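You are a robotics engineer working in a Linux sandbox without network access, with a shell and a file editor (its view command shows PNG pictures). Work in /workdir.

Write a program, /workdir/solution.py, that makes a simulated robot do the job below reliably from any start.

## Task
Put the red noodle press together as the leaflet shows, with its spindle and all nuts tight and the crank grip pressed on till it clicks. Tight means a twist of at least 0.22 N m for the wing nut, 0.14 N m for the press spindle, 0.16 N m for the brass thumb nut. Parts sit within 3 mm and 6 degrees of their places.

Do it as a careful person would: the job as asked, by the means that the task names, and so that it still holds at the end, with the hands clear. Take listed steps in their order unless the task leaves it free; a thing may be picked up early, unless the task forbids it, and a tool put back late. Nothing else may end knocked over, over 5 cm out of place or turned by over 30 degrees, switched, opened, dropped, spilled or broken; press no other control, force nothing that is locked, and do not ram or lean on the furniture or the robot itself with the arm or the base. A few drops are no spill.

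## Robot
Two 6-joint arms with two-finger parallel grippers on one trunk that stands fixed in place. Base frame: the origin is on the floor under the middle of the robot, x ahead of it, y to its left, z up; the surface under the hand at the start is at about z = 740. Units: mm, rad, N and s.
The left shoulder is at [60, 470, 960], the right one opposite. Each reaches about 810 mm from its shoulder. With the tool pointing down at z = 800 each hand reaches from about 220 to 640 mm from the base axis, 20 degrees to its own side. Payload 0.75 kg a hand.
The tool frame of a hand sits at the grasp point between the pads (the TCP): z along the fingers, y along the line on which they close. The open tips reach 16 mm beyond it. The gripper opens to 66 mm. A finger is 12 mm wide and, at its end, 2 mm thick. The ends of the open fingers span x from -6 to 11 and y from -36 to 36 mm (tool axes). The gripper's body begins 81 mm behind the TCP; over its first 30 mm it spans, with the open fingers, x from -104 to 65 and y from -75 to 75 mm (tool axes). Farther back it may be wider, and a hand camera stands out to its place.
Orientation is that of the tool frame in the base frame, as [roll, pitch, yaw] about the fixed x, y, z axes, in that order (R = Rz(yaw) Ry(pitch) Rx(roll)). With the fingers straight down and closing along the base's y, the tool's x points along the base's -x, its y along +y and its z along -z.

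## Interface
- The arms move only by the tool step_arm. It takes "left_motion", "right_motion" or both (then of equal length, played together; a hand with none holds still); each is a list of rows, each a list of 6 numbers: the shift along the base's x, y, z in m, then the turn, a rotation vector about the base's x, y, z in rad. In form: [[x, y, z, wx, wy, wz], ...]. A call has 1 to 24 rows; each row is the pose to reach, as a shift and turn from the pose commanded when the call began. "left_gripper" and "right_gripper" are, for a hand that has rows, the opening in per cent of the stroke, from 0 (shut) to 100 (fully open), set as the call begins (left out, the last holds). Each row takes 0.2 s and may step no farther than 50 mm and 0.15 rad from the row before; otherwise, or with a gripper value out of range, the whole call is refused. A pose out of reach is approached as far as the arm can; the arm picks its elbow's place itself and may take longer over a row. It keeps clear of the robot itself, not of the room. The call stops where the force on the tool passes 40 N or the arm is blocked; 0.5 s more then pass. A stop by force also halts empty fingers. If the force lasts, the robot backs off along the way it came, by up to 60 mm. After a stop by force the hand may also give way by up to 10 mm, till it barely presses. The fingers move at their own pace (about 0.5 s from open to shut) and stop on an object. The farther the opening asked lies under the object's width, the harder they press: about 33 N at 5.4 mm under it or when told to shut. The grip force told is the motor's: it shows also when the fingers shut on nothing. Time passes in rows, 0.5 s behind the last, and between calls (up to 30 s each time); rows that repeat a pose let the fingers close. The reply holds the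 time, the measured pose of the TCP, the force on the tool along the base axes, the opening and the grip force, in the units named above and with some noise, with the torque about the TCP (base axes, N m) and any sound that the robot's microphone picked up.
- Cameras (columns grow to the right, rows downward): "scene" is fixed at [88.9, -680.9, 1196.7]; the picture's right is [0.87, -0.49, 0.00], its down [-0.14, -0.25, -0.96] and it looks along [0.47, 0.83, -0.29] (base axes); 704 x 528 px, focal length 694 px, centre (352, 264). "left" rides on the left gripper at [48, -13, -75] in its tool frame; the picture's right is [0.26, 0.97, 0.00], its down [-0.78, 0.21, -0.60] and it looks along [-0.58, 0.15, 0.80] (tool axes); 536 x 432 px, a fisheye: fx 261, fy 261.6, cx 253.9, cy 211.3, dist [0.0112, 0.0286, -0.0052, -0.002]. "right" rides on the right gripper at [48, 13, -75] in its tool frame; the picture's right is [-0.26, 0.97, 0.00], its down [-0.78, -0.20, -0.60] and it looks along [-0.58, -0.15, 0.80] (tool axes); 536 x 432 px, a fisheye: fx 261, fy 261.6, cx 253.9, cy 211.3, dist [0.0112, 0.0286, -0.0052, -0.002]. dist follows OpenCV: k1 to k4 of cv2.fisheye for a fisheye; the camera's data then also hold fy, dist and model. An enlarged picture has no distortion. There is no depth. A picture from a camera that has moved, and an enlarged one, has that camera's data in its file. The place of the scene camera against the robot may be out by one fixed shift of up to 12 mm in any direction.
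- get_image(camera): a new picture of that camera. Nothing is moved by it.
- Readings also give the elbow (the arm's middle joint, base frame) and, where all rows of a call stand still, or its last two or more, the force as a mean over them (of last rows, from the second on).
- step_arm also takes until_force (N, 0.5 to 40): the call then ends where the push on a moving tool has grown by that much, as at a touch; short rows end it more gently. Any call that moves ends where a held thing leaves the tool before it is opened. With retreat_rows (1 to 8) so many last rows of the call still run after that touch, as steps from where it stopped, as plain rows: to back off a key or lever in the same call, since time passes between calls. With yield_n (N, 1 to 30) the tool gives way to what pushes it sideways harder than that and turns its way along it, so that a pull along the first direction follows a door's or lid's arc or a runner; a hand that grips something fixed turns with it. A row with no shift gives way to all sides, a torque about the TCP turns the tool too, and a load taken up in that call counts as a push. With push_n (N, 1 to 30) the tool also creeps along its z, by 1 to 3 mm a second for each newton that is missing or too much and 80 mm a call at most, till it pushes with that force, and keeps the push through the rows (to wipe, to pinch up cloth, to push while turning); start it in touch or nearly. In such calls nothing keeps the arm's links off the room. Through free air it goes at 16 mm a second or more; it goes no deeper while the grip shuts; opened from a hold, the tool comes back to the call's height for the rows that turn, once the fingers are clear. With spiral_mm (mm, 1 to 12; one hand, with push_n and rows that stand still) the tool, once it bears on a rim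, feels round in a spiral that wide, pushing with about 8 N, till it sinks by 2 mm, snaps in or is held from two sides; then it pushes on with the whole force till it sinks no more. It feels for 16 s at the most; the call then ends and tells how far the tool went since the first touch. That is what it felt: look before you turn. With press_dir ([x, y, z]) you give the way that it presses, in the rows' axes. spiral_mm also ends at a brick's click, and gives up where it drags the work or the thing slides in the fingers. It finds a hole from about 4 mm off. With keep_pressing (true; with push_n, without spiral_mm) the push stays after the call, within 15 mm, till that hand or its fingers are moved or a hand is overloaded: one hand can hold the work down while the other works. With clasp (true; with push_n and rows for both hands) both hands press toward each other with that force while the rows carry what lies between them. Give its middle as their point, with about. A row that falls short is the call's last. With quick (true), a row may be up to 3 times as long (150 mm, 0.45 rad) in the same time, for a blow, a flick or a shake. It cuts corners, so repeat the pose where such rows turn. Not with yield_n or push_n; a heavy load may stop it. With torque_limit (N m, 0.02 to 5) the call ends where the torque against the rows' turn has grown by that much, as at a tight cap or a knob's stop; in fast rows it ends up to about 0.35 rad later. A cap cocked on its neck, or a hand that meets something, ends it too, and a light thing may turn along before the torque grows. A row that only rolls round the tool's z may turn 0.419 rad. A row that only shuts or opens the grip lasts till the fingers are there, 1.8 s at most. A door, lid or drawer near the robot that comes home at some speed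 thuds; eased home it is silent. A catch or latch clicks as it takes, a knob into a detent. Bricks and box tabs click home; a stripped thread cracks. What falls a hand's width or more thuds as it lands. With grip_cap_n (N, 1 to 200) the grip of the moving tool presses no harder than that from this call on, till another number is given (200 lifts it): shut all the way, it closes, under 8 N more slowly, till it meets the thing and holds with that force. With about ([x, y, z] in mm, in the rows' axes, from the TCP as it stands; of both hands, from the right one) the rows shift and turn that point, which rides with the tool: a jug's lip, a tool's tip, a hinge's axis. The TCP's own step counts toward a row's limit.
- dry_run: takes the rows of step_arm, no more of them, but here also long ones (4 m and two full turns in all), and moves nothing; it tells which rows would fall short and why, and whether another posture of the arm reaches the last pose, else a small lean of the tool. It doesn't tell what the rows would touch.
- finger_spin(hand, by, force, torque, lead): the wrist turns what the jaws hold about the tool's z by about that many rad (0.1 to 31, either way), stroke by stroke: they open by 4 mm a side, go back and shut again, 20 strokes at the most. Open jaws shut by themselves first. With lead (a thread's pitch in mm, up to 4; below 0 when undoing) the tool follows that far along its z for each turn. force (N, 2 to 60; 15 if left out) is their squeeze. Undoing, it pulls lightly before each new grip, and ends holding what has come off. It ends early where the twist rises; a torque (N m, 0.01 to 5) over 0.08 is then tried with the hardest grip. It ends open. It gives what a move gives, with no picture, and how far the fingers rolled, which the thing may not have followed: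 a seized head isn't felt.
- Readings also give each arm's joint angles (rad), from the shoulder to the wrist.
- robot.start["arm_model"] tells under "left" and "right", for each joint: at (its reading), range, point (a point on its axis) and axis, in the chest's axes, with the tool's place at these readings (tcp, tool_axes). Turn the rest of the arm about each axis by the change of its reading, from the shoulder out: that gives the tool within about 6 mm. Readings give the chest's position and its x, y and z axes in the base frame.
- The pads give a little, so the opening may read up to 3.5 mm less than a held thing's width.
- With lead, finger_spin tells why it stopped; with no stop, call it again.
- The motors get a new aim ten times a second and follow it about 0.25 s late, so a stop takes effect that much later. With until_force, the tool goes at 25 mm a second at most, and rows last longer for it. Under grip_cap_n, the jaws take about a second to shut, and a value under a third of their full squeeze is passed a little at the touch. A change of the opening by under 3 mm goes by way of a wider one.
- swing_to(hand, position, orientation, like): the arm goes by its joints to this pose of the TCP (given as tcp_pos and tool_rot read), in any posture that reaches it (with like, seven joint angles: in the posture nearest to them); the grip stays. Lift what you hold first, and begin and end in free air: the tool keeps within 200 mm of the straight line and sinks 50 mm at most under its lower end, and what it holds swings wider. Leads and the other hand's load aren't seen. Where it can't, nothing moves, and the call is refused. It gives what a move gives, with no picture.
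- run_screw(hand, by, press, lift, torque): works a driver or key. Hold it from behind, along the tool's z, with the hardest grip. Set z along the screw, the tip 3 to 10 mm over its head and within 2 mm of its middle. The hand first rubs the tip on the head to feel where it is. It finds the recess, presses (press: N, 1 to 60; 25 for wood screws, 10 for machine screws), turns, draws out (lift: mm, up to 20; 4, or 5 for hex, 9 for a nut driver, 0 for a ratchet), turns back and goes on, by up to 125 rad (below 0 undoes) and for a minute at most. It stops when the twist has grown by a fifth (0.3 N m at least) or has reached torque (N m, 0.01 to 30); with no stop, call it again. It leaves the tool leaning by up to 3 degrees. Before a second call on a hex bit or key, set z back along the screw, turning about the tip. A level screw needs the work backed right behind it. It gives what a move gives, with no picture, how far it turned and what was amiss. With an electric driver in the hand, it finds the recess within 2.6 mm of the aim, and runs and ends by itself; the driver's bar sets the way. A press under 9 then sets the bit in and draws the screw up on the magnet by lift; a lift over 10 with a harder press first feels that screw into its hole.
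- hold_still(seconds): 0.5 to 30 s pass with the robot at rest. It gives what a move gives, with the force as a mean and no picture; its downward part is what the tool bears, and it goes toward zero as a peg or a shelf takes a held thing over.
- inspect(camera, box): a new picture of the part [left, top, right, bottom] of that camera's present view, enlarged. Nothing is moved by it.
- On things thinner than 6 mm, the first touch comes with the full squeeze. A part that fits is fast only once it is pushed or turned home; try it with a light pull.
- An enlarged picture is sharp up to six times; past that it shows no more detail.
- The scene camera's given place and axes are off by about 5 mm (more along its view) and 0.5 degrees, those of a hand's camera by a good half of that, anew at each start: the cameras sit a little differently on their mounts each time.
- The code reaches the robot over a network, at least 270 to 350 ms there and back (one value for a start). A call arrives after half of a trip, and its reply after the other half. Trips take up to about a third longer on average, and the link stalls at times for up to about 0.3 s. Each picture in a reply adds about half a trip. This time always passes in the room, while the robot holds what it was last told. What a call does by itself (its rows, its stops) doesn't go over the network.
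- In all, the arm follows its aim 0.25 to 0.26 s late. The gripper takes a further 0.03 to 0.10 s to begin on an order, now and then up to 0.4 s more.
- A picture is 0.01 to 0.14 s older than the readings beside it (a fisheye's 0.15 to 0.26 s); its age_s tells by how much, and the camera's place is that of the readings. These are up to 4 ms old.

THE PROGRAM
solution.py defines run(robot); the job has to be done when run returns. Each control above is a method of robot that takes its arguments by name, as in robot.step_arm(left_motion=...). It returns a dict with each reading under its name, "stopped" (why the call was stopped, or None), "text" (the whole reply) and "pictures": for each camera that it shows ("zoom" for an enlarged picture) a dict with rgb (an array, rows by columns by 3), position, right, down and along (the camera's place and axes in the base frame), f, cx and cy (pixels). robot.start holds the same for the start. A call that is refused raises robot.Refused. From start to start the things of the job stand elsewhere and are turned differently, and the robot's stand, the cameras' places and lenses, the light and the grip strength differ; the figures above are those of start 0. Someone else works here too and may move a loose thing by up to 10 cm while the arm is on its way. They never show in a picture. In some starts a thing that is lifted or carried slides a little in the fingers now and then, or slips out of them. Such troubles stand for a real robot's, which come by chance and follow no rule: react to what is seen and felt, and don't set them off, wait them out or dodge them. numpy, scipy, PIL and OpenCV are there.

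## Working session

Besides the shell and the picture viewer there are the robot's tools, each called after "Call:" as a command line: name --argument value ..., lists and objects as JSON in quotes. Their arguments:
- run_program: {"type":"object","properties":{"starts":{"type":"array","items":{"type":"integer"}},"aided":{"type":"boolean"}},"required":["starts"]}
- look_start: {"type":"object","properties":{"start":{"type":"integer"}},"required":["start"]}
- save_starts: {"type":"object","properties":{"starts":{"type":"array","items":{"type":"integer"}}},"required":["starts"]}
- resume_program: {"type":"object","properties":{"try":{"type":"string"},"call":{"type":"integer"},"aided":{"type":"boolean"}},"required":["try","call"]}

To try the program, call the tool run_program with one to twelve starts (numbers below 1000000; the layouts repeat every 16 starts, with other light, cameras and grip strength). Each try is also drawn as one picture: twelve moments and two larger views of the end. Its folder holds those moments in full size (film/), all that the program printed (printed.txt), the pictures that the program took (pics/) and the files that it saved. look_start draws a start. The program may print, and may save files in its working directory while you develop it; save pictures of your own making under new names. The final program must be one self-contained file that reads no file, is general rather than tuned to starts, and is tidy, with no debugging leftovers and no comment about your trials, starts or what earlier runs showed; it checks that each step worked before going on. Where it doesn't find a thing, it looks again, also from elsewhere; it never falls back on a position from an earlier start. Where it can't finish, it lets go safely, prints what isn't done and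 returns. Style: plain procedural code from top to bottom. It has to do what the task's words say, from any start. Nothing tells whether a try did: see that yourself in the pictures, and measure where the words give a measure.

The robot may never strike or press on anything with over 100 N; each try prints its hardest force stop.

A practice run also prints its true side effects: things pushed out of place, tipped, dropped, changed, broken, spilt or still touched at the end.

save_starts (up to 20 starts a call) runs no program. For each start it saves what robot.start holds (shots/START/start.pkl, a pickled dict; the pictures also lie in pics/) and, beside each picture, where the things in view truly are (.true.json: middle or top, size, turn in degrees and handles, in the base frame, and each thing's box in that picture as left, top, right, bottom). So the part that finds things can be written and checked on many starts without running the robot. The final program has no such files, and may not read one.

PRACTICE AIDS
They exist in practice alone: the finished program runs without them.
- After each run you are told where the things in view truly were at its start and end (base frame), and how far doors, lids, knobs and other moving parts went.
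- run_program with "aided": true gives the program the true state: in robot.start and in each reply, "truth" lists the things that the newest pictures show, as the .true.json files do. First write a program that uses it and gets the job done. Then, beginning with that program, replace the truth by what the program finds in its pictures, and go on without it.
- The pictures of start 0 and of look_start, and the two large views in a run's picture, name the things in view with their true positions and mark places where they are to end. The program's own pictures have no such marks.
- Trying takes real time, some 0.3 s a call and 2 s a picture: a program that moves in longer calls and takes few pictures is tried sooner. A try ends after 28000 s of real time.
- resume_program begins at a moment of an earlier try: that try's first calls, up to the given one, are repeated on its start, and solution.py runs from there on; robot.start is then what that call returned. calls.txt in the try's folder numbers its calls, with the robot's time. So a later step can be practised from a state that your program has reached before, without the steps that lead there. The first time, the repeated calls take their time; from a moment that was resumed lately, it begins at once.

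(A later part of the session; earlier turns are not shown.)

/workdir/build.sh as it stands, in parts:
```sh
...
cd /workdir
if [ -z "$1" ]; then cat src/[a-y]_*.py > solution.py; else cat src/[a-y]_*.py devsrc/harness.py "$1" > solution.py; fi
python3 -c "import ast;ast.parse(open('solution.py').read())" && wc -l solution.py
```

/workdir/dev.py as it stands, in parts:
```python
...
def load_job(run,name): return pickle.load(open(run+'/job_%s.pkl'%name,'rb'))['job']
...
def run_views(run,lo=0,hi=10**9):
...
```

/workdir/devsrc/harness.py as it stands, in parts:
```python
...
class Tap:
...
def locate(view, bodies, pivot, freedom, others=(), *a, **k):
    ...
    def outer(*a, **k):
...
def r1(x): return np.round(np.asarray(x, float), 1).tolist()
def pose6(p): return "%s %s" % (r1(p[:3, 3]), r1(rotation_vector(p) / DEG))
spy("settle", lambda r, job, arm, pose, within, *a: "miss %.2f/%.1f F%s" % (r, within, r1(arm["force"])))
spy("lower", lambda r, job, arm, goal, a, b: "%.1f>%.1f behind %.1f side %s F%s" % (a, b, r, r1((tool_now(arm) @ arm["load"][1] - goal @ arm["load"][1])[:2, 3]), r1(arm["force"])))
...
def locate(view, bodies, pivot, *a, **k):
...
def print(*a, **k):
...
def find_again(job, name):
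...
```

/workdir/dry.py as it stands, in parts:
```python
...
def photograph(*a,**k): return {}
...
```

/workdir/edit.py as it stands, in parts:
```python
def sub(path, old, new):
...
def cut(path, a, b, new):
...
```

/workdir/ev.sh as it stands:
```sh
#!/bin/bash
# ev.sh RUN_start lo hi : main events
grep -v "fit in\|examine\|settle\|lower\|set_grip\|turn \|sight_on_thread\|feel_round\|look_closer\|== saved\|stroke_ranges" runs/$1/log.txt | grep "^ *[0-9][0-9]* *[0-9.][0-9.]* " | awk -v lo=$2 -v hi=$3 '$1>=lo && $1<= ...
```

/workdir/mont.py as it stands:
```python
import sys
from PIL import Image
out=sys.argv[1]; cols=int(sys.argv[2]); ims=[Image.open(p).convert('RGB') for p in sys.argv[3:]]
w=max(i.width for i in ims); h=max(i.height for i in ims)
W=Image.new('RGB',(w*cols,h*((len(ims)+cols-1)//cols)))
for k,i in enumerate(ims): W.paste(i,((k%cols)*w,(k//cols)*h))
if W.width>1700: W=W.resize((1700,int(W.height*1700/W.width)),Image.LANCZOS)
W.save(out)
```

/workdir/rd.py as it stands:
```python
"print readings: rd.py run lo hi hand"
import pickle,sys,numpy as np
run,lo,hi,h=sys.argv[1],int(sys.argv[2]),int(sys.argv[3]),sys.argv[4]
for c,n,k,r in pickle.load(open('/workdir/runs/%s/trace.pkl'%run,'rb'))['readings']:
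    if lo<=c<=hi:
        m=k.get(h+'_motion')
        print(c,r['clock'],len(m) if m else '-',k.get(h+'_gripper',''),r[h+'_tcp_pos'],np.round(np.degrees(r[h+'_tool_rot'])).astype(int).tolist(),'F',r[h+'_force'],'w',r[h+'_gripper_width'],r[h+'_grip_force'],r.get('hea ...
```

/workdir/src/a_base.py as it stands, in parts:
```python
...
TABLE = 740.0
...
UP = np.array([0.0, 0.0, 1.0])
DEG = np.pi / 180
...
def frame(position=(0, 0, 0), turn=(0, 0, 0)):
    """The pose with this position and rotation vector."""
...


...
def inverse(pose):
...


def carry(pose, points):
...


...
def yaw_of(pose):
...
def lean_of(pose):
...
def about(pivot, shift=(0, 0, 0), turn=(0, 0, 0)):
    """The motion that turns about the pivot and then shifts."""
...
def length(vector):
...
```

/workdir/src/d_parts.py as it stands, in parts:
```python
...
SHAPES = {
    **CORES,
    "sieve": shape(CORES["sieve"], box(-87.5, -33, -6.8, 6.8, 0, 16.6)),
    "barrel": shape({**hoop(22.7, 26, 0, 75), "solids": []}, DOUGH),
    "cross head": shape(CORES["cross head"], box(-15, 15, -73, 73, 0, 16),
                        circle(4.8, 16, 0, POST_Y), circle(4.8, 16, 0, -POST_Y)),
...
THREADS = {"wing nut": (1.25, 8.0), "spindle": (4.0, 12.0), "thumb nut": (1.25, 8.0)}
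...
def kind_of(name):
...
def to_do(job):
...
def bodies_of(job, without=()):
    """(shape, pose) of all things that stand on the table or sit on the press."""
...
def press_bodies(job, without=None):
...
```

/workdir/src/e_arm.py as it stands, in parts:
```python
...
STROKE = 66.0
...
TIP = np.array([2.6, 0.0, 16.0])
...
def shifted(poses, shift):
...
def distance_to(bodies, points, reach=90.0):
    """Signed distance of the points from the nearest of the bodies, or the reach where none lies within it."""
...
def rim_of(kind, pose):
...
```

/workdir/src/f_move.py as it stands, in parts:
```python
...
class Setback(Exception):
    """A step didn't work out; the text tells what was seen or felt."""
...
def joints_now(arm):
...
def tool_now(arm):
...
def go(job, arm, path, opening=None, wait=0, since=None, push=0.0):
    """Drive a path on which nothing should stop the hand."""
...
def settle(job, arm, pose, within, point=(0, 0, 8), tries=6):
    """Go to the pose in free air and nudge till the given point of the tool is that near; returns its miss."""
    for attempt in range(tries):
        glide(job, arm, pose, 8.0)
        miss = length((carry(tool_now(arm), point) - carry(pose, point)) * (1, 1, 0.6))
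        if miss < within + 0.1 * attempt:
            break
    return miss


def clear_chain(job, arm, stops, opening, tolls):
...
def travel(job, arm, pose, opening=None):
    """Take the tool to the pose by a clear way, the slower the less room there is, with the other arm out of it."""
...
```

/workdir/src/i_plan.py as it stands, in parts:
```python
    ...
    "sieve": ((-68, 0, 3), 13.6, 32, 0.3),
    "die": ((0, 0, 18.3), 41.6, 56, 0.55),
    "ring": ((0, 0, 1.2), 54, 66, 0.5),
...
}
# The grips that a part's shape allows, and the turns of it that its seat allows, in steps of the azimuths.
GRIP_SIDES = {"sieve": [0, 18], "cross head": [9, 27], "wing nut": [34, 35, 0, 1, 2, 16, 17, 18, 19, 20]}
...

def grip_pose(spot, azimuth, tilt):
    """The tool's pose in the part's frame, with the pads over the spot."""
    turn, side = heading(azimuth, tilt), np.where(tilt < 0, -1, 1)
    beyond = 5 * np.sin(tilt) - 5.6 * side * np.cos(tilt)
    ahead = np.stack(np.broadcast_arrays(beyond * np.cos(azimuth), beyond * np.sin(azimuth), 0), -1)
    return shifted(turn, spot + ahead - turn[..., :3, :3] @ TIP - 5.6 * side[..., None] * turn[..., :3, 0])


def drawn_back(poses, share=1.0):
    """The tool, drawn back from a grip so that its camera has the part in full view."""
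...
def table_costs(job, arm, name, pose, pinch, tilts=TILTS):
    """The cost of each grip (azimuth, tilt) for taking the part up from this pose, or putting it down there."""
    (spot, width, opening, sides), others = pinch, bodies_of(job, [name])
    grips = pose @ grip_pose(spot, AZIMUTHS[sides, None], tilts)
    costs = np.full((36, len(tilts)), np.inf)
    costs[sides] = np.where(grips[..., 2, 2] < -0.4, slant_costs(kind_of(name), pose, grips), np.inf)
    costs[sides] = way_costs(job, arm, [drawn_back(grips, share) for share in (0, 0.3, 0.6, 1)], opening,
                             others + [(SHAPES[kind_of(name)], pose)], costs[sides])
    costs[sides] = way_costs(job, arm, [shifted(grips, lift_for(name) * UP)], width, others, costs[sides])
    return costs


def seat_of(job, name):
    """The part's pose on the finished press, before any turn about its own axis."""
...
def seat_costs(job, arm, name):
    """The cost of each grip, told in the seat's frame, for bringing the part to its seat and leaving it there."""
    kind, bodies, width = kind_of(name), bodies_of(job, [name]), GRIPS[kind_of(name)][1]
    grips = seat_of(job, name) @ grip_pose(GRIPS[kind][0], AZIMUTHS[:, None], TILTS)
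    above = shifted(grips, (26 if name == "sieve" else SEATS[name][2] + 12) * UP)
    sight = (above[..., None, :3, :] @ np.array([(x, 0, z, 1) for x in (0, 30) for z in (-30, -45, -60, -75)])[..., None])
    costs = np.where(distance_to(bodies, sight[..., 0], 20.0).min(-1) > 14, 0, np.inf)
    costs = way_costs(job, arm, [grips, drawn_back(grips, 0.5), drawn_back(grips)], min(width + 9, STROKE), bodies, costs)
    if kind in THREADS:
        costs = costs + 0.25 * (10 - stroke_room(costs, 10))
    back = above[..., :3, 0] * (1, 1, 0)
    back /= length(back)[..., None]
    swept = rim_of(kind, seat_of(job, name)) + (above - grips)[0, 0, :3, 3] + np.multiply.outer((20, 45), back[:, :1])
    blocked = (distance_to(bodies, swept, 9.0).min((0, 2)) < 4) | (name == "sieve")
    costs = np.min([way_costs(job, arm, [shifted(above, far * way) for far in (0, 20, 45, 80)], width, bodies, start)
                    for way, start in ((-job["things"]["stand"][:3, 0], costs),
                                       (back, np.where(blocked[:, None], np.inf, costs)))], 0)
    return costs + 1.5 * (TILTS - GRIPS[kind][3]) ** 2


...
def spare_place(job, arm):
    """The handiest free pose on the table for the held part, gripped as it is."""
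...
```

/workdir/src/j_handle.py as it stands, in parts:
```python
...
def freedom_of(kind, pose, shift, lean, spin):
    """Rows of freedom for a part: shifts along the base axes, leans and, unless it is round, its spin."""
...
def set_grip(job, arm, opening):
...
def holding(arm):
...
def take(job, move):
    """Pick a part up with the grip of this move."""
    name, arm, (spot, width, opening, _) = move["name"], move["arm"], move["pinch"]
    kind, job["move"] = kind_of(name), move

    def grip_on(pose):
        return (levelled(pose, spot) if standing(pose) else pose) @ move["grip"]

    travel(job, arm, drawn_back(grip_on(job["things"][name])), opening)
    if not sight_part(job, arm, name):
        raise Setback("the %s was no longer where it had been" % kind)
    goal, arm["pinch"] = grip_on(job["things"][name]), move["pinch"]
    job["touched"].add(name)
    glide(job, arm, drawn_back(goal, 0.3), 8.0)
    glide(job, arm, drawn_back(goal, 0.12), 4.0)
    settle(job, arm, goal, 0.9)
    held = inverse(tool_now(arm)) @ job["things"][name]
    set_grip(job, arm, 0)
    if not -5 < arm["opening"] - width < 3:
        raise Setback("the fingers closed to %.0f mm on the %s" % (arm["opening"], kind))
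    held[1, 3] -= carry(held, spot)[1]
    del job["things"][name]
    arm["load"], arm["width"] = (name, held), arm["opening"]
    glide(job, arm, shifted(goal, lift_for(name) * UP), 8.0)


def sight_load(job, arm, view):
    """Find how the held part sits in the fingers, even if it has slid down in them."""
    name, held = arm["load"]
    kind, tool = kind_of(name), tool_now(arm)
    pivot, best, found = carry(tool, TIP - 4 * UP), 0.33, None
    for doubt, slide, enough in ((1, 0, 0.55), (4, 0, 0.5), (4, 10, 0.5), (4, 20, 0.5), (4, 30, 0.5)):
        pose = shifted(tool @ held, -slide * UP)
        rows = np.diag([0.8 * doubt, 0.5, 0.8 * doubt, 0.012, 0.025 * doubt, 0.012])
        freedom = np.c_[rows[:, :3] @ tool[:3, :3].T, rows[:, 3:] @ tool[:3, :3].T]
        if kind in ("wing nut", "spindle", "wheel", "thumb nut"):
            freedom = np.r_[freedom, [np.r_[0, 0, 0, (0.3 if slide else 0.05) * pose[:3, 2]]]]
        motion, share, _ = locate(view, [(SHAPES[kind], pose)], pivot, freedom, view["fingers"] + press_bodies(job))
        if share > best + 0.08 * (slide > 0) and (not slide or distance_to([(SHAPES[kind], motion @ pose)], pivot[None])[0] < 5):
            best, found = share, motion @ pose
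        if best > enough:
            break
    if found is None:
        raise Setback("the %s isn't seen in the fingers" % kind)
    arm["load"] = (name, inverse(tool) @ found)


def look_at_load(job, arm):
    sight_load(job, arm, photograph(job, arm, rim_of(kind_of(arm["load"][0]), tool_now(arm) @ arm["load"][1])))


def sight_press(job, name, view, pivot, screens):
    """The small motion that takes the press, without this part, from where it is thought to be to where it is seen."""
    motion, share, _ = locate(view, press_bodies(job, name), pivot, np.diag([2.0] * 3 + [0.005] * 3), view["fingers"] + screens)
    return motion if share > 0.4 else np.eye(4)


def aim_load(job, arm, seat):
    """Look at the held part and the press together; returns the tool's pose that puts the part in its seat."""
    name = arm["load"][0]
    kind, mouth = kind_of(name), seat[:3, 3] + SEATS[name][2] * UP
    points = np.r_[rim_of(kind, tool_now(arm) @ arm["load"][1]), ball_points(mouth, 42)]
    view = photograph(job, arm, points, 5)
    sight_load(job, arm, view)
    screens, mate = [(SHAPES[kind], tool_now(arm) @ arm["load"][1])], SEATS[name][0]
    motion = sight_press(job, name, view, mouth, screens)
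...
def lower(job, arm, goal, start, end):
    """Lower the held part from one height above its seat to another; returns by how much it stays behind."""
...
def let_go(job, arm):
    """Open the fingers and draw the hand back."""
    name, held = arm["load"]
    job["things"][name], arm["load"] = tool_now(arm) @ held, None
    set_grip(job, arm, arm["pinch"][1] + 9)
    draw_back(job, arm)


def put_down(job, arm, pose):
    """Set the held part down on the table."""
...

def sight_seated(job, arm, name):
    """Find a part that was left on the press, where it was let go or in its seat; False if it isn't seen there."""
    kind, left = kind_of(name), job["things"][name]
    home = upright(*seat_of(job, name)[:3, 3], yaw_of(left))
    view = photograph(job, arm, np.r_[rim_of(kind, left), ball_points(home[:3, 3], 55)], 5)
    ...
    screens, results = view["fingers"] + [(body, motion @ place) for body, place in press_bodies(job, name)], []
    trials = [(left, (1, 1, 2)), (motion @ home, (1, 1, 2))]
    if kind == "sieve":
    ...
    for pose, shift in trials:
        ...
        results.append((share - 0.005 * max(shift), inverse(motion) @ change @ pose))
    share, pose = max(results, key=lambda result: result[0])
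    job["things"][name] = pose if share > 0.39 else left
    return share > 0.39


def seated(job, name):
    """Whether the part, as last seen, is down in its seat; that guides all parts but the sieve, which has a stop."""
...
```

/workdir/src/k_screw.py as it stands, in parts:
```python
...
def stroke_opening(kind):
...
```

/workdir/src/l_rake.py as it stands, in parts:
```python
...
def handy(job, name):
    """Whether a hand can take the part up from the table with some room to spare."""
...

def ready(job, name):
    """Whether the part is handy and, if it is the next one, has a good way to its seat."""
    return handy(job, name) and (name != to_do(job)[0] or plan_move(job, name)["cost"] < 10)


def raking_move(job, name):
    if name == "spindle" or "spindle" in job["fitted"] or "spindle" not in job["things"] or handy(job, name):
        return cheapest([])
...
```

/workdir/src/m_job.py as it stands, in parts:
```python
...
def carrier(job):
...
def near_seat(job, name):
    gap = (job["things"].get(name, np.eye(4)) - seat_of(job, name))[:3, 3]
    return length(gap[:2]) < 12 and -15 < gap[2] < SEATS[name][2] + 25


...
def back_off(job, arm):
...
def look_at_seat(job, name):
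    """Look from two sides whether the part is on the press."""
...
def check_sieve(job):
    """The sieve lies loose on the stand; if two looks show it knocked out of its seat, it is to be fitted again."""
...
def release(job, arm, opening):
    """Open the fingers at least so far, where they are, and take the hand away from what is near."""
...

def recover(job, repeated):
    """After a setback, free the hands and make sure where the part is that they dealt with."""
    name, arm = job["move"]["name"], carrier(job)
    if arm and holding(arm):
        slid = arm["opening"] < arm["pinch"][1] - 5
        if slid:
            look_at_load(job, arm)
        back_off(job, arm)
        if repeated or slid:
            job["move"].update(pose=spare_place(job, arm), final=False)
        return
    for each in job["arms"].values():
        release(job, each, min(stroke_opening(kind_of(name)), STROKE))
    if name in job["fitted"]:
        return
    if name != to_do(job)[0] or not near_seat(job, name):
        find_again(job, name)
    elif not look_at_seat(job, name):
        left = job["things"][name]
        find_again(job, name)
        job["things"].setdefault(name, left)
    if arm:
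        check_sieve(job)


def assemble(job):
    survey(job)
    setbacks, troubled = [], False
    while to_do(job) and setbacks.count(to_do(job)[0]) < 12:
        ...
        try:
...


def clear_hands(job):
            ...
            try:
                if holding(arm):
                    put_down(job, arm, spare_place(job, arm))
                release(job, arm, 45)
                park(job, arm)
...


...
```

```bash
cd /workdir; awk '$1>=100 && $1<=116' runs/028_start103/log.txt | cut -c1-120 | grep -v PRINT | head -14; python3 rd.py 028_start96 174 176 left | cut -c1-150; ./ev.sh 028_start98 150 235 130 | tail -5; python3 mont.py /tmp/a.png 4 $(ls runs/028_start103/fits/0116_* | tail -1) $(ls runs/028_start103/fits/0119_* | tail -1) $(ls runs/028_start96/fits/0177_* | head -1) $(ls runs/028_start103/fits/01[01]* | grep -v "011[6-9]" | tail -2 | head -1)
```

```text
 101  227.1   settle miss 0.97/0.9 F[-2.2, 4.9, -0.7]
 102  228.4   set_grip 0 -> 40.5
 105  234.1     fit in sight_load 0.67 [-0.0, -0.2, -0.5] [-0.3, -0.0, 0.0] sd [0.1, 0.1, 0.1]
 105  234.1     fit in sight_press 0.61 [1.2, 0.8, -0.3] [-0.1, -0.4, -0.0] sd [0.2, 0.1, 0.3]
 111  241.8   settle miss 0.14/0.6 F[-2.9, 4.5, -2.7]
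 112  243.7   lower 9.0>-4.0 behind 4.8 side [0.3, -0.2] F[-2.2, -0.3, 5.7]
 113  245.0   set_grip 50.6 -> 53.0
 114  246.8 STOPPED stopped in row 5 (left hand): the held thing left the tool; the commanded pose is now the measured o
 116  249.3     fit in sight_press 0.54 [-0.1, 0.7, 0.6] [-0.0, -0.1, -0.0] sd [0.3, 0.1, 0.1]
 116  249.3     fit in sight_seated 0.29 [-0.5, -0.5, -1.8] [-0.3, -2.1, 0.0] sd [0.6, 0.3, 0.2]
 116  249.3     fit in sight_seated 0.27 [-0.4, -0.5, -2.7] [-0.4, -0.3, -0.0] sd [0.6, 0.3, 0.2]
 116  249.3   sight_seated die False [1.6, 0.6, 0.5] lean 0.8 yaw 9.8 
174 380.2 11  [420.8, 186.2, 845.1] [176, 27, -180] F [-4.6, 4.6, -1.8] w 50.2 31.9  
175 381.9 3 100.0 [422.6, 184.4, 848.0] [176, 27, -180] F [-4.8, 3.2, 0.1] w 66.1 0.0  
176 384.2 3 0.0 [423.8, 184.1, 848.7] [176, 27, -180] F [-2.4, 3.6, 1.0] w 3.8 33.0  
 188  374 PRINT wing nut 1: forced slip
 215  446   find_again spindle [464,-35,744] [84,36,78]
 218  458   sight_seated sieve True [1,-1,-0] lean 0.3 yaw -0.5 
 218  458 TAKE thumb nut cost 15.7 left z[0,-0,-0] at [599,177,740] to [333,3,740] False
 235  493 PRINT wing nut 1: no grip can bring the wing nut to its seat
```

View /tmp/a.png

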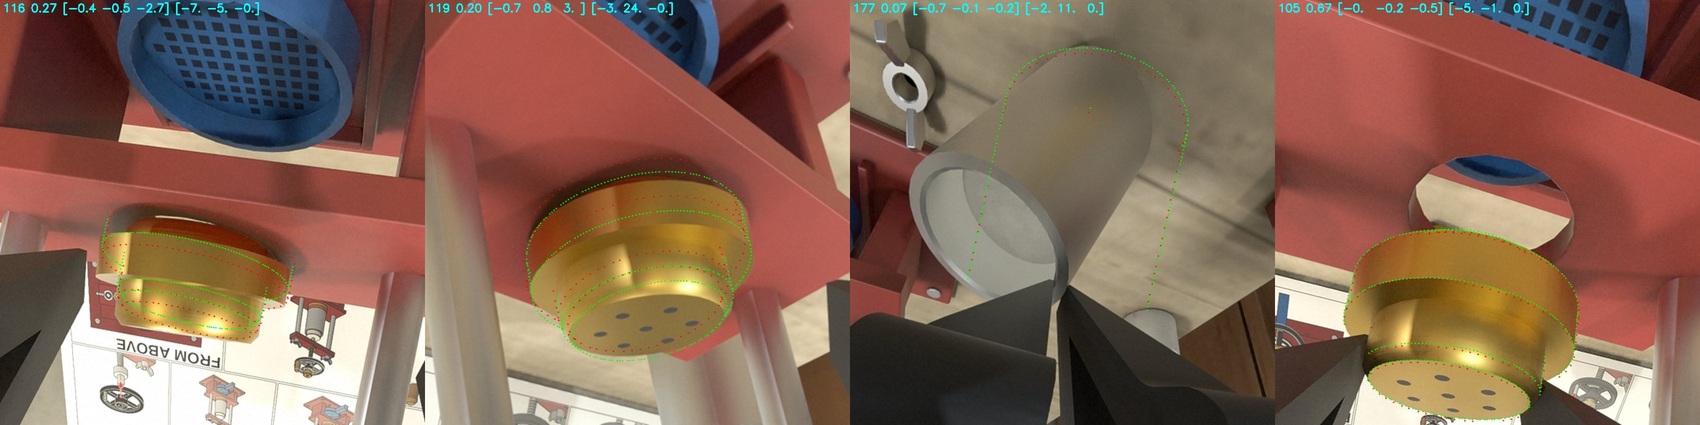

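```bash
cd /workdir
cat > /tmp/e.py <<'E'
from edit import *
# lift path and the sieve's shadow
sub('src/i_plan.py','''    costs = np.full((36, len(tilts)), np.inf)
''','''    costs = np.full((36, len(tilts)), np.inf)
    lifted = distance_to(others, rim_of(kind_of(name), pose) + np.multiply.outer((0, 7, 14, 22), UP)[:, None], 4.0).min(1)
    if lifted.min() < min(lifted[0], 2) - 1.5:
        return costs
''')
sub('src/l_rake.py','''def ready(job, name):
    """Whether the part is handy and, if it is the next one, has a good way to its seat."""
    return handy(job, name) and''','''def ready(job, name):
    """Whether the part is handy and, if it is the next one, has a good way to a seat that overhangs no other."""
    if name == "sieve":
        shadow = rim_of(name, seat_of(job, name)) * (1, 1, 0) + (TABLE + 3) * UP
        if distance_to(bodies_of(job, ["stand", name]), shadow).min() < 5:
            return False
    return handy(job, name) and''')
# releasing
sub('src/i_plan.py','''    "die": ((0, 0, 18.3), 41.6, 56, 0.55),''','''    "die": ((0, 0, 18.3), 41.6, 62, 0.55),''')
sub('src/i_plan.py','''# The grips that a part's shape allows''','''# Opening from these parts, the fingers must also clear the wider thing just below them.
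WIDER_BELOW = {"die": 54, "piston": 52}
# The grips that a part's shape allows''')
sub('src/i_plan.py','''def grip_pose(''','''def release_opening(kind, width):
    return min(max(width, WIDER_BELOW.get(kind, 0)) + 9, STROKE)


def grip_pose(''')
sub('src/i_plan.py','drawn_back(grips)], min(width + 9, STROKE), bodies, costs)','drawn_back(grips)], release_opening(kind, width), bodies, costs)')
sub('src/j_handle.py','''    """Open the fingers and draw the hand back."""
    name, held = arm["load"]
    job["things"][name], arm["load"] = tool_now(arm) @ held, None
    set_grip(job, arm, arm["pinch"][1] + 9)
''','''    """Stop pushing, open the fingers and draw the hand back."""
    name, held = arm["load"]
    job["things"][name], arm["load"] = tool_now(arm) @ held, None
    go(job, arm, [joints_now(arm)] * 2, release_opening(kind_of(name), arm["pinch"][1]), since=joints_now(arm))
''')
sub('src/m_job.py','''min(stroke_opening(kind_of(name)), STROKE))''','''release_opening(kind_of(name), stroke_opening(kind_of(name)) - 9))''')
# settle
sub('src/f_move.py','''    """Go to the pose in free air and nudge till the given point of the tool is that near; returns its miss."""''','''    """Go to the pose in free air and nudge till the given point of the tool is about that near."""''')
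sub('src/f_move.py','''            break
    return miss
''','''            break
        if miss > 5 and attempt > 1:
            raise Setback("the %s hand stays %.0f mm off its goal" % (arm["hand"], miss))
''')
sub('devsrc/harness.py','''"miss %.2f/%.1f F%s" % (r, within, r1(arm["force"]))''','''"miss %.2f/%.1f F%s" % (length((tool_now(arm) - pose)[:3, 3]), within, r1(arm["force"]))''')
# seeing the load
cut('src/j_handle.py','def sight_load(job, arm, view):','def sight_press','''def sight_load(job, arm, view):
    """Find how the held part sits in the fingers, even if it has slid down or swung round in them."""
    name, held = arm["load"]
    kind, tool = kind_of(name), tool_now(arm)
    pivot, best, found = carry(tool, TIP - 4 * UP), 0.36, None
    slips = [(0, 0)] * 2 + [(10, 0), (20, 0), (30, 0), (0, 25), (0, -25), (10, 25), (10, -25), (0, 50), (0, -50)]
    for index, (slide, pitch) in enumerate(slips):
        pose, doubt = about(pivot, -slide * UP, pitch * DEG * tool[:3, 1]) @ tool @ held, 4 if index else 1
        rows = np.diag([0.8 * doubt, 0.5, 0.8 * doubt, 0.012, 0.025 * doubt, 0.012])
        freedom = np.c_[rows[:, :3] @ tool[:3, :3].T, rows[:, 3:] @ tool[:3, :3].T]
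        if kind in ("wing nut", "spindle", "wheel", "thumb nut"):
            freedom = np.r_[freedom, [np.r_[0, 0, 0, (0.3 if slide else 0.05) * pose[:3, 2]]]]
        motion, share, _ = locate(view, [(SHAPES[kind], pose)], pivot, freedom, view["fingers"] + press_bodies(job))
        if share > best + 0.08 * (index > 1) and distance_to([(SHAPES[kind], motion @ pose)], pivot[None])[0] < 8:
            best, found = share, motion @ pose
        if best > (0.5 if index else 0.55):
            break
    arm["unseen"] = arm["unseen"] + 1 if found is None else 0
    if found is None:
        raise Setback("the %s isn't seen in the fingers" % kind)
    arm["load"] = (name, inverse(tool) @ found)


def look_at_load(job, arm):
    sight_load(job, arm, photograph(job, arm, rim_of(kind_of(arm["load"][0]), tool_now(arm) @ arm["load"][1])))


def askew(job, arm):
    """Whether the held part sits so far from the chosen grip that it has to be taken anew."""
    gap, (spot, width, _, _) = job["move"]["grip"] @ arm["load"][1], arm["pinch"]
    return lean_of(gap) > 8 * DEG or length(carry(gap, spot) - spot) > 6.5 or arm["opening"] < width - 5


def check_hold(job, arm):
    if askew(job, arm):
        raise Setback("the %s sits askew in the fingers" % kind_of(arm["load"][0]))


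''')
sub('src/j_handle.py','''    arm["load"], arm["width"] = (name, held), arm["opening"]
''','''    arm.update(load=(name, held), width=arm["opening"], unseen=0)
''')
sub('src/j_handle.py','''    sight_load(job, arm, view)
    screens, mate''','''    sight_load(job, arm, view)
    check_hold(job, arm)
    screens, mate''')
sub('src/l_rake.py','''        look_at_load(job, arm)
''','''        look_at_load(job, arm)
        check_hold(job, arm)
''')
sub('src/j_handle.py','''def sight_seated(''','''def feel_down(job, arm):
    """Lower a part that can't be made out in the fingers till it bears on a free spot of the table."""
    goal = spare_place(job, arm) @ inverse(arm["load"][1])
    travel(job, arm, shifted(goal, 56 * UP))
    for height in range(56, 0, -8):
        if lower(job, arm, goal, height, height - 8) > 6.5:
            break


def sight_seated(''')
cut('src/j_handle.py','''    trials = [(left, (1, 1, 2))''','''    share, pose = max(results, key=lambda result: result[0])
    job["things"][name] = pose if share > 0.39''','''    trials = [(left, (1, 1, 2), 0.02), (motion @ home, (1, 1, 2), 0.02), (shifted(left, 4 * UP), (2.5, 2.5, 2.5), 0.09)]
    if kind == "sieve":
        trials += [(motion @ seat_of(job, name) @ frame((-back, 0, 0), (0, 0, yaw)), (6, 2, 0.5), 0.02)
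                   for back in (10, 35) for yaw in (0, 0.25, -0.25)]
    for index, (pose, shift, lean) in enumerate(trials):
        if index < 2 or max(result[0] for result in results) < 0.48:
            freedom = freedom_of(kind, pose, shift, lean, 0.005 if kind in THREADS else 0.05)
            change, share, _ = locate(view, [(SHAPES[kind], pose)], pose[:3, 3], freedom, screens)
            results.append((share - 0.04 * (index > 1), inverse(motion) @ change @ pose))
''')
sub('src/j_handle.py','''pose if share > 0.39 else left
    return share > 0.39''','''pose if share > 0.4 else left
    return share > 0.4''')
sub('src/m_job.py','''    return length(gap[:2]) < 12 and''','''    return length(gap[:2]) < (55 if name == "sieve" else 12) and''')
cut('src/m_job.py','def recover(job, repeated):','def assemble','''def recover(job, repeated):
    """After a setback, free the hands and make sure where the part is that they dealt with."""
    name, arm = job["move"]["name"], carrier(job)
    if arm and holding(arm):
        if arm["unseen"] < 2:
            if arm["opening"] < arm["pinch"][1] - 5:
                look_at_load(job, arm)
            back_off(job, arm)
            if repeated or askew(job, arm):
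                job["move"].update(pose=spare_place(job, arm), final=False)
            return
        feel_down(job, arm)
    for each in job["arms"].values():
        release(job, each, release_opening(kind_of(name), stroke_opening(kind_of(name)) - 9))
    if name in job["fitted"]:
        return
    due = name == to_do(job)[0]
    if not (due and near_seat(job, name) and look_at_seat(job, name)):
        find_again(job, name)
    if due and name not in job["things"]:
        job["things"][name] = seat_of(job, name)
        if not look_at_seat(job, name):
            del job["things"][name]
    if arm:
        check_sieve(job)


''')
sub('src/m_job.py','''                if holding(arm):
                    put_down(job, arm, spare_place(job, arm))
''','''                if holding(arm):
                    feel_down(job, arm) if arm["unseen"] else put_down(job, arm, spare_place(job, arm))
''')
sub('src/m_job.py','''                    feel_down(job, arm) if arm["unseen"] else put_down(job, arm, spare_place(job, arm))
''','''                    feel_down(job, arm) if arm["unseen"] else put_down(job, arm, spare_place(job, arm))
'''.replace('''                    feel_down(job, arm) if arm["unseen"] else put_down(job, arm, spare_place(job, arm))
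''','''                    put_down(job, arm, spare_place(job, arm))
'''))
sub('src/m_job.py','''                if holding(arm):
                    put_down''','''                if holding(arm) and arm["unseen"]:
                    feel_down(job, arm)
                elif holding(arm):
                    put_down''')
E
python3 - < /tmp/e.py; cat > /tmp/a.py <<'E'
exec(open('/workdir/dev.py').read())
def test(s,pk,name,calls,pose):
    run='/workdir/runs/028_start%d'%s; job=load_job(run,pk); V=run_views(run,min(calls),max(calls))
    for c in calls:
        job['things'][name]=pose(job); globals()['photograph']=lambda *a,**k: V[c]
        ok=sight_seated(job,None,name); g=inverse(seat_of(job,name))@job['things'][name]; print(s,c,name,ok,g[:3,3],'lean %.0f yaw %.0f'%(lean_of(g)/DEG,yaw_of(g)/DEG),seated(job,name))
test(103,'sieve','die',(116,119),lambda j: shifted(seat_of(j,'die'),(1.6,.6,.5)))
test(99,'survey','sieve',(65,67,70),lambda j: shifted(seat_of(j,'sieve'),(6,1,0)))
E
python3 - < /tmp/a.py; (python3 dry.py 8 5 &  python3 dry.py 13 3; wait) 2>&1 | cut -c1-250
```

```text
103 116 die True [-2.94 -0.87  3.96] lean 8 yaw 0 False
103 119 die True [-3.78 -1.51  4.63] lean 9 yaw -0 False
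99 65 sieve True [-31.51  -1.06  -0.02] lean 3 yaw -1 False
99 67 sieve True [-30.99   0.25   0.18] lean 4 yaw 1 False
99 70 sieve False [6.   1.02 0.  ] lean 0 yaw 0 False
13 14s  |spe FAIL no grip can bring 
8 15s  |sie [0.8]ri@l-44/0:3.0 [0.6]l99/10:1.4 |wi1 FAIL no grip can bring  |spe FAIL no grip can bring 
5 12s  |sie [0.7]wi@l-10/10:3.0 [0.6]l74/10:1.4 |spe FAIL no grip can bring  |tht FAIL no grip can bring 
3 14s  |pin FAIL no grip can bring  |wi1 FAIL no grip can bring  |spe FAIL no grip can bring 
```

```bash
cd /workdir && cat src/i_plan.py
```

```text
# ---------------------------------------------------------------- choosing grips
# A grip is an azimuth in the part's frame and a tilt of the fingers from straight down.

AZIMUTHS = np.arange(36) * 10 * DEG
TILTS = np.array([0, 10, 20, 28, 35, 42, 48, 55, 63]) * DEG
# Where the fingertips' lowest corner goes, the width held, the opening before, and the handiest tilt.
GRIPS = {
    "sieve": ((-68, 0, 3), 13.6, 32, 0.3),
    "die": ((0, 0, 18.3), 41.6, 62, 0.55),
    "ring": ((0, 0, 1.2), 54, 66, 0.5),
    "barrel": ((0, 0, 45), 52, 66, 0.7),
    "piston": ((0, 0, 23), 42, 56, 0.6),
    "cross head": ((0, 0, 3), 30, 46, 0.5),
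    "wing nut": ((0, 0, 2.5), 16, 30, 0.6),
    "spindle": ((0, 0, 85), 28, 44, 0.8),
    "wheel": ((0, 0, 11.5), 26, 40, 0.65),
    "thumb nut": ((0, 0, 7), 27, 41, 0.7),
    "crank grip": ((0, 0, 13), 16, 30, 0.7),
}
# Opening from these parts, the fingers must also clear the wider thing just below them.
WIDER_BELOW = {"die": 54, "piston": 52}
# The grips that a part's shape allows, and the turns of it that its seat allows, in steps of the azimuths.
GRIP_SIDES = {"sieve": [0, 18], "cross head": [9, 27], "wing nut": [34, 35, 0, 1, 2, 16, 17, 18, 19, 20]}
SEAT_TURNS = {"sieve": [0], "cross head": [0, 18], "wheel": [0, 9, 18, 27]}
# Tilts and pinches that serve only to move a part out of an awkward place, or to stand it up.
ANY_TILTS = np.r_[TILTS[1:], np.array([70, 80, 90, 100, 110, 118, 124, 132, 140]) * DEG]
ANY_TILTS = np.r_[-ANY_TILTS[::-1], 0, ANY_TILTS]
PINCHES = {
    "sieve": [((x, 0, 3), 13.6, 32, [0, 18]) for x in (-80, -50)],
    "cross head": [((0, y, 3), 30, 46, [9, 27]) for y in (-35, 35)],
    "die": [((0, 0, 9), 54, 66, list(range(36)))],
    "wing nut": [((0, 0, 11), 38, 54, [8, 9, 10, 26, 27, 28])],
    "wheel": [((-41.5 * np.cos(a), -41.5 * np.sin(a), 2), 7, 22, [(side + 9) % 36, (side + 27) % 36])
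              for side, a in enumerate(AZIMUTHS) if side % 9 in (3, 6)],
}


def main_pinch(kind):
    return GRIPS[kind][:3] + (GRIP_SIDES.get(kind, list(range(36))),)


def release_opening(kind, width):
    return min(max(width, WIDER_BELOW.get(kind, 0)) + 9, STROKE)


def grip_pose(spot, azimuth, tilt):
    """The tool's pose in the part's frame, with the pads over the spot."""
    turn, side = heading(azimuth, tilt), np.where(tilt < 0, -1, 1)
    beyond = 5 * np.sin(tilt) - 5.6 * side * np.cos(tilt)
    ahead = np.stack(np.broadcast_arrays(beyond * np.cos(azimuth), beyond * np.sin(azimuth), 0), -1)
    return shifted(turn, spot + ahead - turn[..., :3, :3] @ TIP - 5.6 * side[..., None] * turn[..., :3, 0])


def drawn_back(poses, share=1.0):
    """The tool, drawn back from a grip so that its camera has the part in full view."""
    return shifted(poses, share * (15 * UP - 45 * poses[..., :3, 2]))


def way_costs(job, arm, ways, opening, bodies, costs=0.0):
    """Add what it costs to go through each list of poses: infinity where the arm can't or would touch something."""
    joints = joints_for(arm, np.stack(ways))
    able = in_range(joints).all(0) & (abs(np.diff(joints, axis=0)).max((0, -1), initial=0) < 1.2) & np.isfinite(costs)
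    room = np.where(able, 24.0, 0)
    for stop in joints:
        able = room > 2
        if able.any():
            room[able] = np.minimum(room[able], clearance(job, arm, stop[able], opening, bodies))
    return np.maximum(costs, np.where(room > 2, strain(joints).max(0) + 6 / np.maximum(room - 1, 1), np.inf))


def lift_for(name):
    return 58 if name == "spindle" else max(30, SEATS[name][2] + 10)


def slant_costs(kind, poses, grips):
    """The fingers close along a level line, but on a round part that lies the line may slant."""
    slant = abs(grips[..., 2, 1])
    return np.where(slant < np.where((poses[..., 2, 2] < 0.5) & (kind not in PERIODS), 0.6, 0.22), 4 * slant ** 2, np.inf)


def table_costs(job, arm, name, pose, pinch, tilts=TILTS):
    """The cost of each grip (azimuth, tilt) for taking the part up from this pose, or putting it down there."""
    (spot, width, opening, sides), others = pinch, bodies_of(job, [name])
    grips = pose @ grip_pose(spot, AZIMUTHS[sides, None], tilts)
    costs = np.full((36, len(tilts)), np.inf)
    lifted = distance_to(others, rim_of(kind_of(name), pose) + np.multiply.outer((0, 7, 14, 22), UP)[:, None], 4.0).min(1)
    if lifted.min() < min(lifted[0], 2) - 1.5:
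        return costs
    costs[sides] = np.where(grips[..., 2, 2] < -0.4, slant_costs(kind_of(name), pose, grips), np.inf)
    costs[sides] = way_costs(job, arm, [drawn_back(grips, share) for share in (0, 0.3, 0.6, 1)], opening,
                             others + [(SHAPES[kind_of(name)], pose)], costs[sides])
    costs[sides] = way_costs(job, arm, [shifted(grips, lift_for(name) * UP)], width, others, costs[sides])
    return costs


def seat_of(job, name):
    """The part's pose on the finished press, before any turn about its own axis."""
    mate, spot, _ = SEATS[name]
    pose = job["things"][mate]
    return upright(*carry(pose, spot), yaw_of(pose))


def stroke_room(costs, most):
    """For each azimuth, by how many steps the hand can turn clockwise from there."""
    able = np.isfinite(costs)
    return np.cumprod([np.roll(able, steps, 0) for steps in range(most + 1)], 0).sum(0) - 1


def seat_costs(job, arm, name):
    """The cost of each grip, told in the seat's frame, for bringing the part to its seat and leaving it there."""
    kind, bodies, width = kind_of(name), bodies_of(job, [name]), GRIPS[kind_of(name)][1]
    grips = seat_of(job, name) @ grip_pose(GRIPS[kind][0], AZIMUTHS[:, None], TILTS)
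    above = shifted(grips, (26 if name == "sieve" else SEATS[name][2] + 12) * UP)
    sight = (above[..., None, :3, :] @ np.array([(x, 0, z, 1) for x in (0, 30) for z in (-30, -45, -60, -75)])[..., None])
    costs = np.where(distance_to(bodies, sight[..., 0], 20.0).min(-1) > 14, 0, np.inf)
    costs = way_costs(job, arm, [grips, drawn_back(grips, 0.5), drawn_back(grips)], release_opening(kind, width), bodies, costs)
    if kind in THREADS:
        costs = costs + 0.25 * (10 - stroke_room(costs, 10))
    back = above[..., :3, 0] * (1, 1, 0)
    back /= length(back)[..., None]
    swept = rim_of(kind, seat_of(job, name)) + (above - grips)[0, 0, :3, 3] + np.multiply.outer((20, 45), back[:, :1])
    blocked = (distance_to(bodies, swept, 9.0).min((0, 2)) < 4) | (name == "sieve")
    costs = np.min([way_costs(job, arm, [shifted(above, far * way) for far in (0, 20, 45, 80)], width, bodies, start)
                    for way, start in ((-job["things"]["stand"][:3, 0], costs),
                                       (back, np.where(blocked[:, None], np.inf, costs)))], 0)
    return costs + 1.5 * (TILTS - GRIPS[kind][3]) ** 2


def best_match(taking, leaving, turns):
    """The cheapest (cost, azimuth's index, tilt's index, turn) that both takes a part up and leaves it, so turned."""
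    totals = np.stack([taking + np.roll(leaving, -turn, 0) for turn in turns], -1)
    side, tilt, turn = np.unravel_index(totals.argmin(), totals.shape)
    return totals.min(), side, tilt, AZIMUTHS[turns[turn]]


def free_places(job, name, fallen=False):
    """Poses among the parts on the table in which this one can be put down for a moment, the roomiest first."""
    kind, stand, others = kind_of(name), job["things"]["stand"], bodies_of(job, [name])
    if name == "spindle" and not fallen:
        return [shifted(job["things"]["block"], 4 * UP)]
    spots = table_grid(-240, -80, -190, 200, 20.0) - TABLE * UP
    spots = carry(stand, spots[(abs(spots[:, 1]) > 100) | (name == "sieve" or "sieve" in job["fitted"])])
    room = np.min([distance_to(others, spots + z * UP) for z in (5, 60)], 0)
    liking, places = np.minimum(room, 80) - 0.05 * length(spots - spots.mean(0)), []
    yaws = np.array([-40, 40, 0, -80, 80]) * DEG if kind in GRIP_SIDES else np.zeros(1)
    turns = lying(kind, AZIMUTHS[::4]) if fallen else turning(2, yaws - np.pi / 2 * (kind == "cross head"))
    for _ in range(14):
        spot = spots[liking.argmax()]
        liking[length(spots - spot) < 45] = -np.inf
        for pose in shifted(turns, spot):
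            rim = rim_of(kind, pose)
            if distance_to(others, rim).min() > 12 and carry(inverse(stand), rim)[:, 0].min() > -280:
                places.append(pose)
    return places


def spare_place(job, arm):
    """The handiest free pose on the table for the held part, gripped as it is."""
    name, held = arm["load"]
    kind = kind_of(name)
    for fallen in (False, True)[:1 + (kind in FALLEN)]:
        places = np.reshape(free_places(job, name, fallen), (-1, 1, 4, 4))
        poses = (places @ turning(2, AZIMUTHS[table_turns(kind)])).reshape(-1, 4, 4)
        grips = poses @ inverse(held)
        costs = way_costs(job, arm, [grips, drawn_back(grips), shifted(grips, lift_for(name) * UP)], arm["pinch"][2],
                          bodies_of(job), slant_costs(kind, poses, grips))
        if np.isfinite(costs).any():
            return poses[costs.argmin()]
    raise Setback("there is no place to put the %s down" % kind)


def cheapest(moves):
    return min(moves + [{"cost": np.inf}], key=lambda move: move["cost"])


def table_turns(kind):
    """The turns, in steps of the azimuths, by which a part may be put down otherwise than planned."""
    return [0] if kind == "sieve" else [0, 18] if kind in GRIP_SIDES else list(range(36))


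def best_move(job, name, start, end, pinch, tilts, turns, leaving=None):
    """The cheapest way to move the part between two poses with one grip."""
    moves = []
    for hand, arm in job["arms"].items():
        taking = table_costs(job, arm, name, start, pinch, tilts)
        if np.isfinite(taking).any():
            cost, side, tilt, turn = best_match(
                taking, leaving[hand] if leaving else table_costs(job, arm, name, end, pinch, tilts) + 0.5 * abs(tilts), turns)
            moves.append({"cost": cost, "name": name, "arm": arm, "pinch": pinch, "pose": end @ turning(2, turn),
                          "grip": grip_pose(pinch[0], AZIMUTHS[side], tilts[tilt]), "final": bool(leaving)})
    return cheapest(moves)


def aside_move(job, name):
    """The cheapest move that puts a part down in a free place: upright, or else lying so that it can be stood up."""
    kind, pose = kind_of(name), job["things"][name]
    stops = free_places(job, name)[:12]

    def move_between(start, ends):
        return cheapest([best_move(job, name, start, end, pinch, TILTS if standing(pose) else ANY_TILTS, table_turns(kind))
                         for end in ends for pinch in [main_pinch(kind)] + PINCHES.get(kind, [])])

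    best = move_between(pose, stops)
    if best["cost"] > 6 and not standing(pose):
        for stop in free_places(job, name, True)[:45]:
            move = move_between(pose, [stop])
            if move["cost"] + 3 < best["cost"]:
                best = cheapest([best, {**move, "cost": move["cost"] + move_between(stop, stops[:2])["cost"]}])
            if best["cost"] < 6:
                break
    return best


def plan_move(job, name):
    """The next move toward the part's seat: straight there, or to a place where a better grip can be had."""
    kind, pose, seat = kind_of(name), job["things"][name], seat_of(job, name)
    if not standing(pose):
        return aside_move(job, name)
    leaving = {hand: seat_costs(job, arm, name) for hand, arm in job["arms"].items()}
    stops, onward = free_places(job, name), {}

    def to_seat(start):
        return best_move(job, name, start, seat, main_pinch(kind), TILTS, SEAT_TURNS.get(kind, range(36)), leaving)

    best = to_seat(pose)
    for pinch, tilts in [(main_pinch(kind), TILTS)] + [(pinch, ANY_TILTS) for pinch in [main_pinch(kind)] + PINCHES.get(kind, [])]:
        least = min(table_costs(job, arm, name, pose, pinch, tilts).min() for arm in job["arms"].values())
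        least += np.min(list(leaving.values())) + 3
        for index, stop in enumerate(stops):
            if best["cost"] <= least:
                break
            if index not in onward:
                onward[index] = to_seat(stop)["cost"] + 1.5
            if onward[index] < best["cost"]:
                move = best_move(job, name, pose, stop, pinch, tilts, table_turns(kind))
                best = cheapest([best, {**move, "cost": move["cost"] + onward[index]}])
        if best["cost"] < 9:
            break
    return best
```

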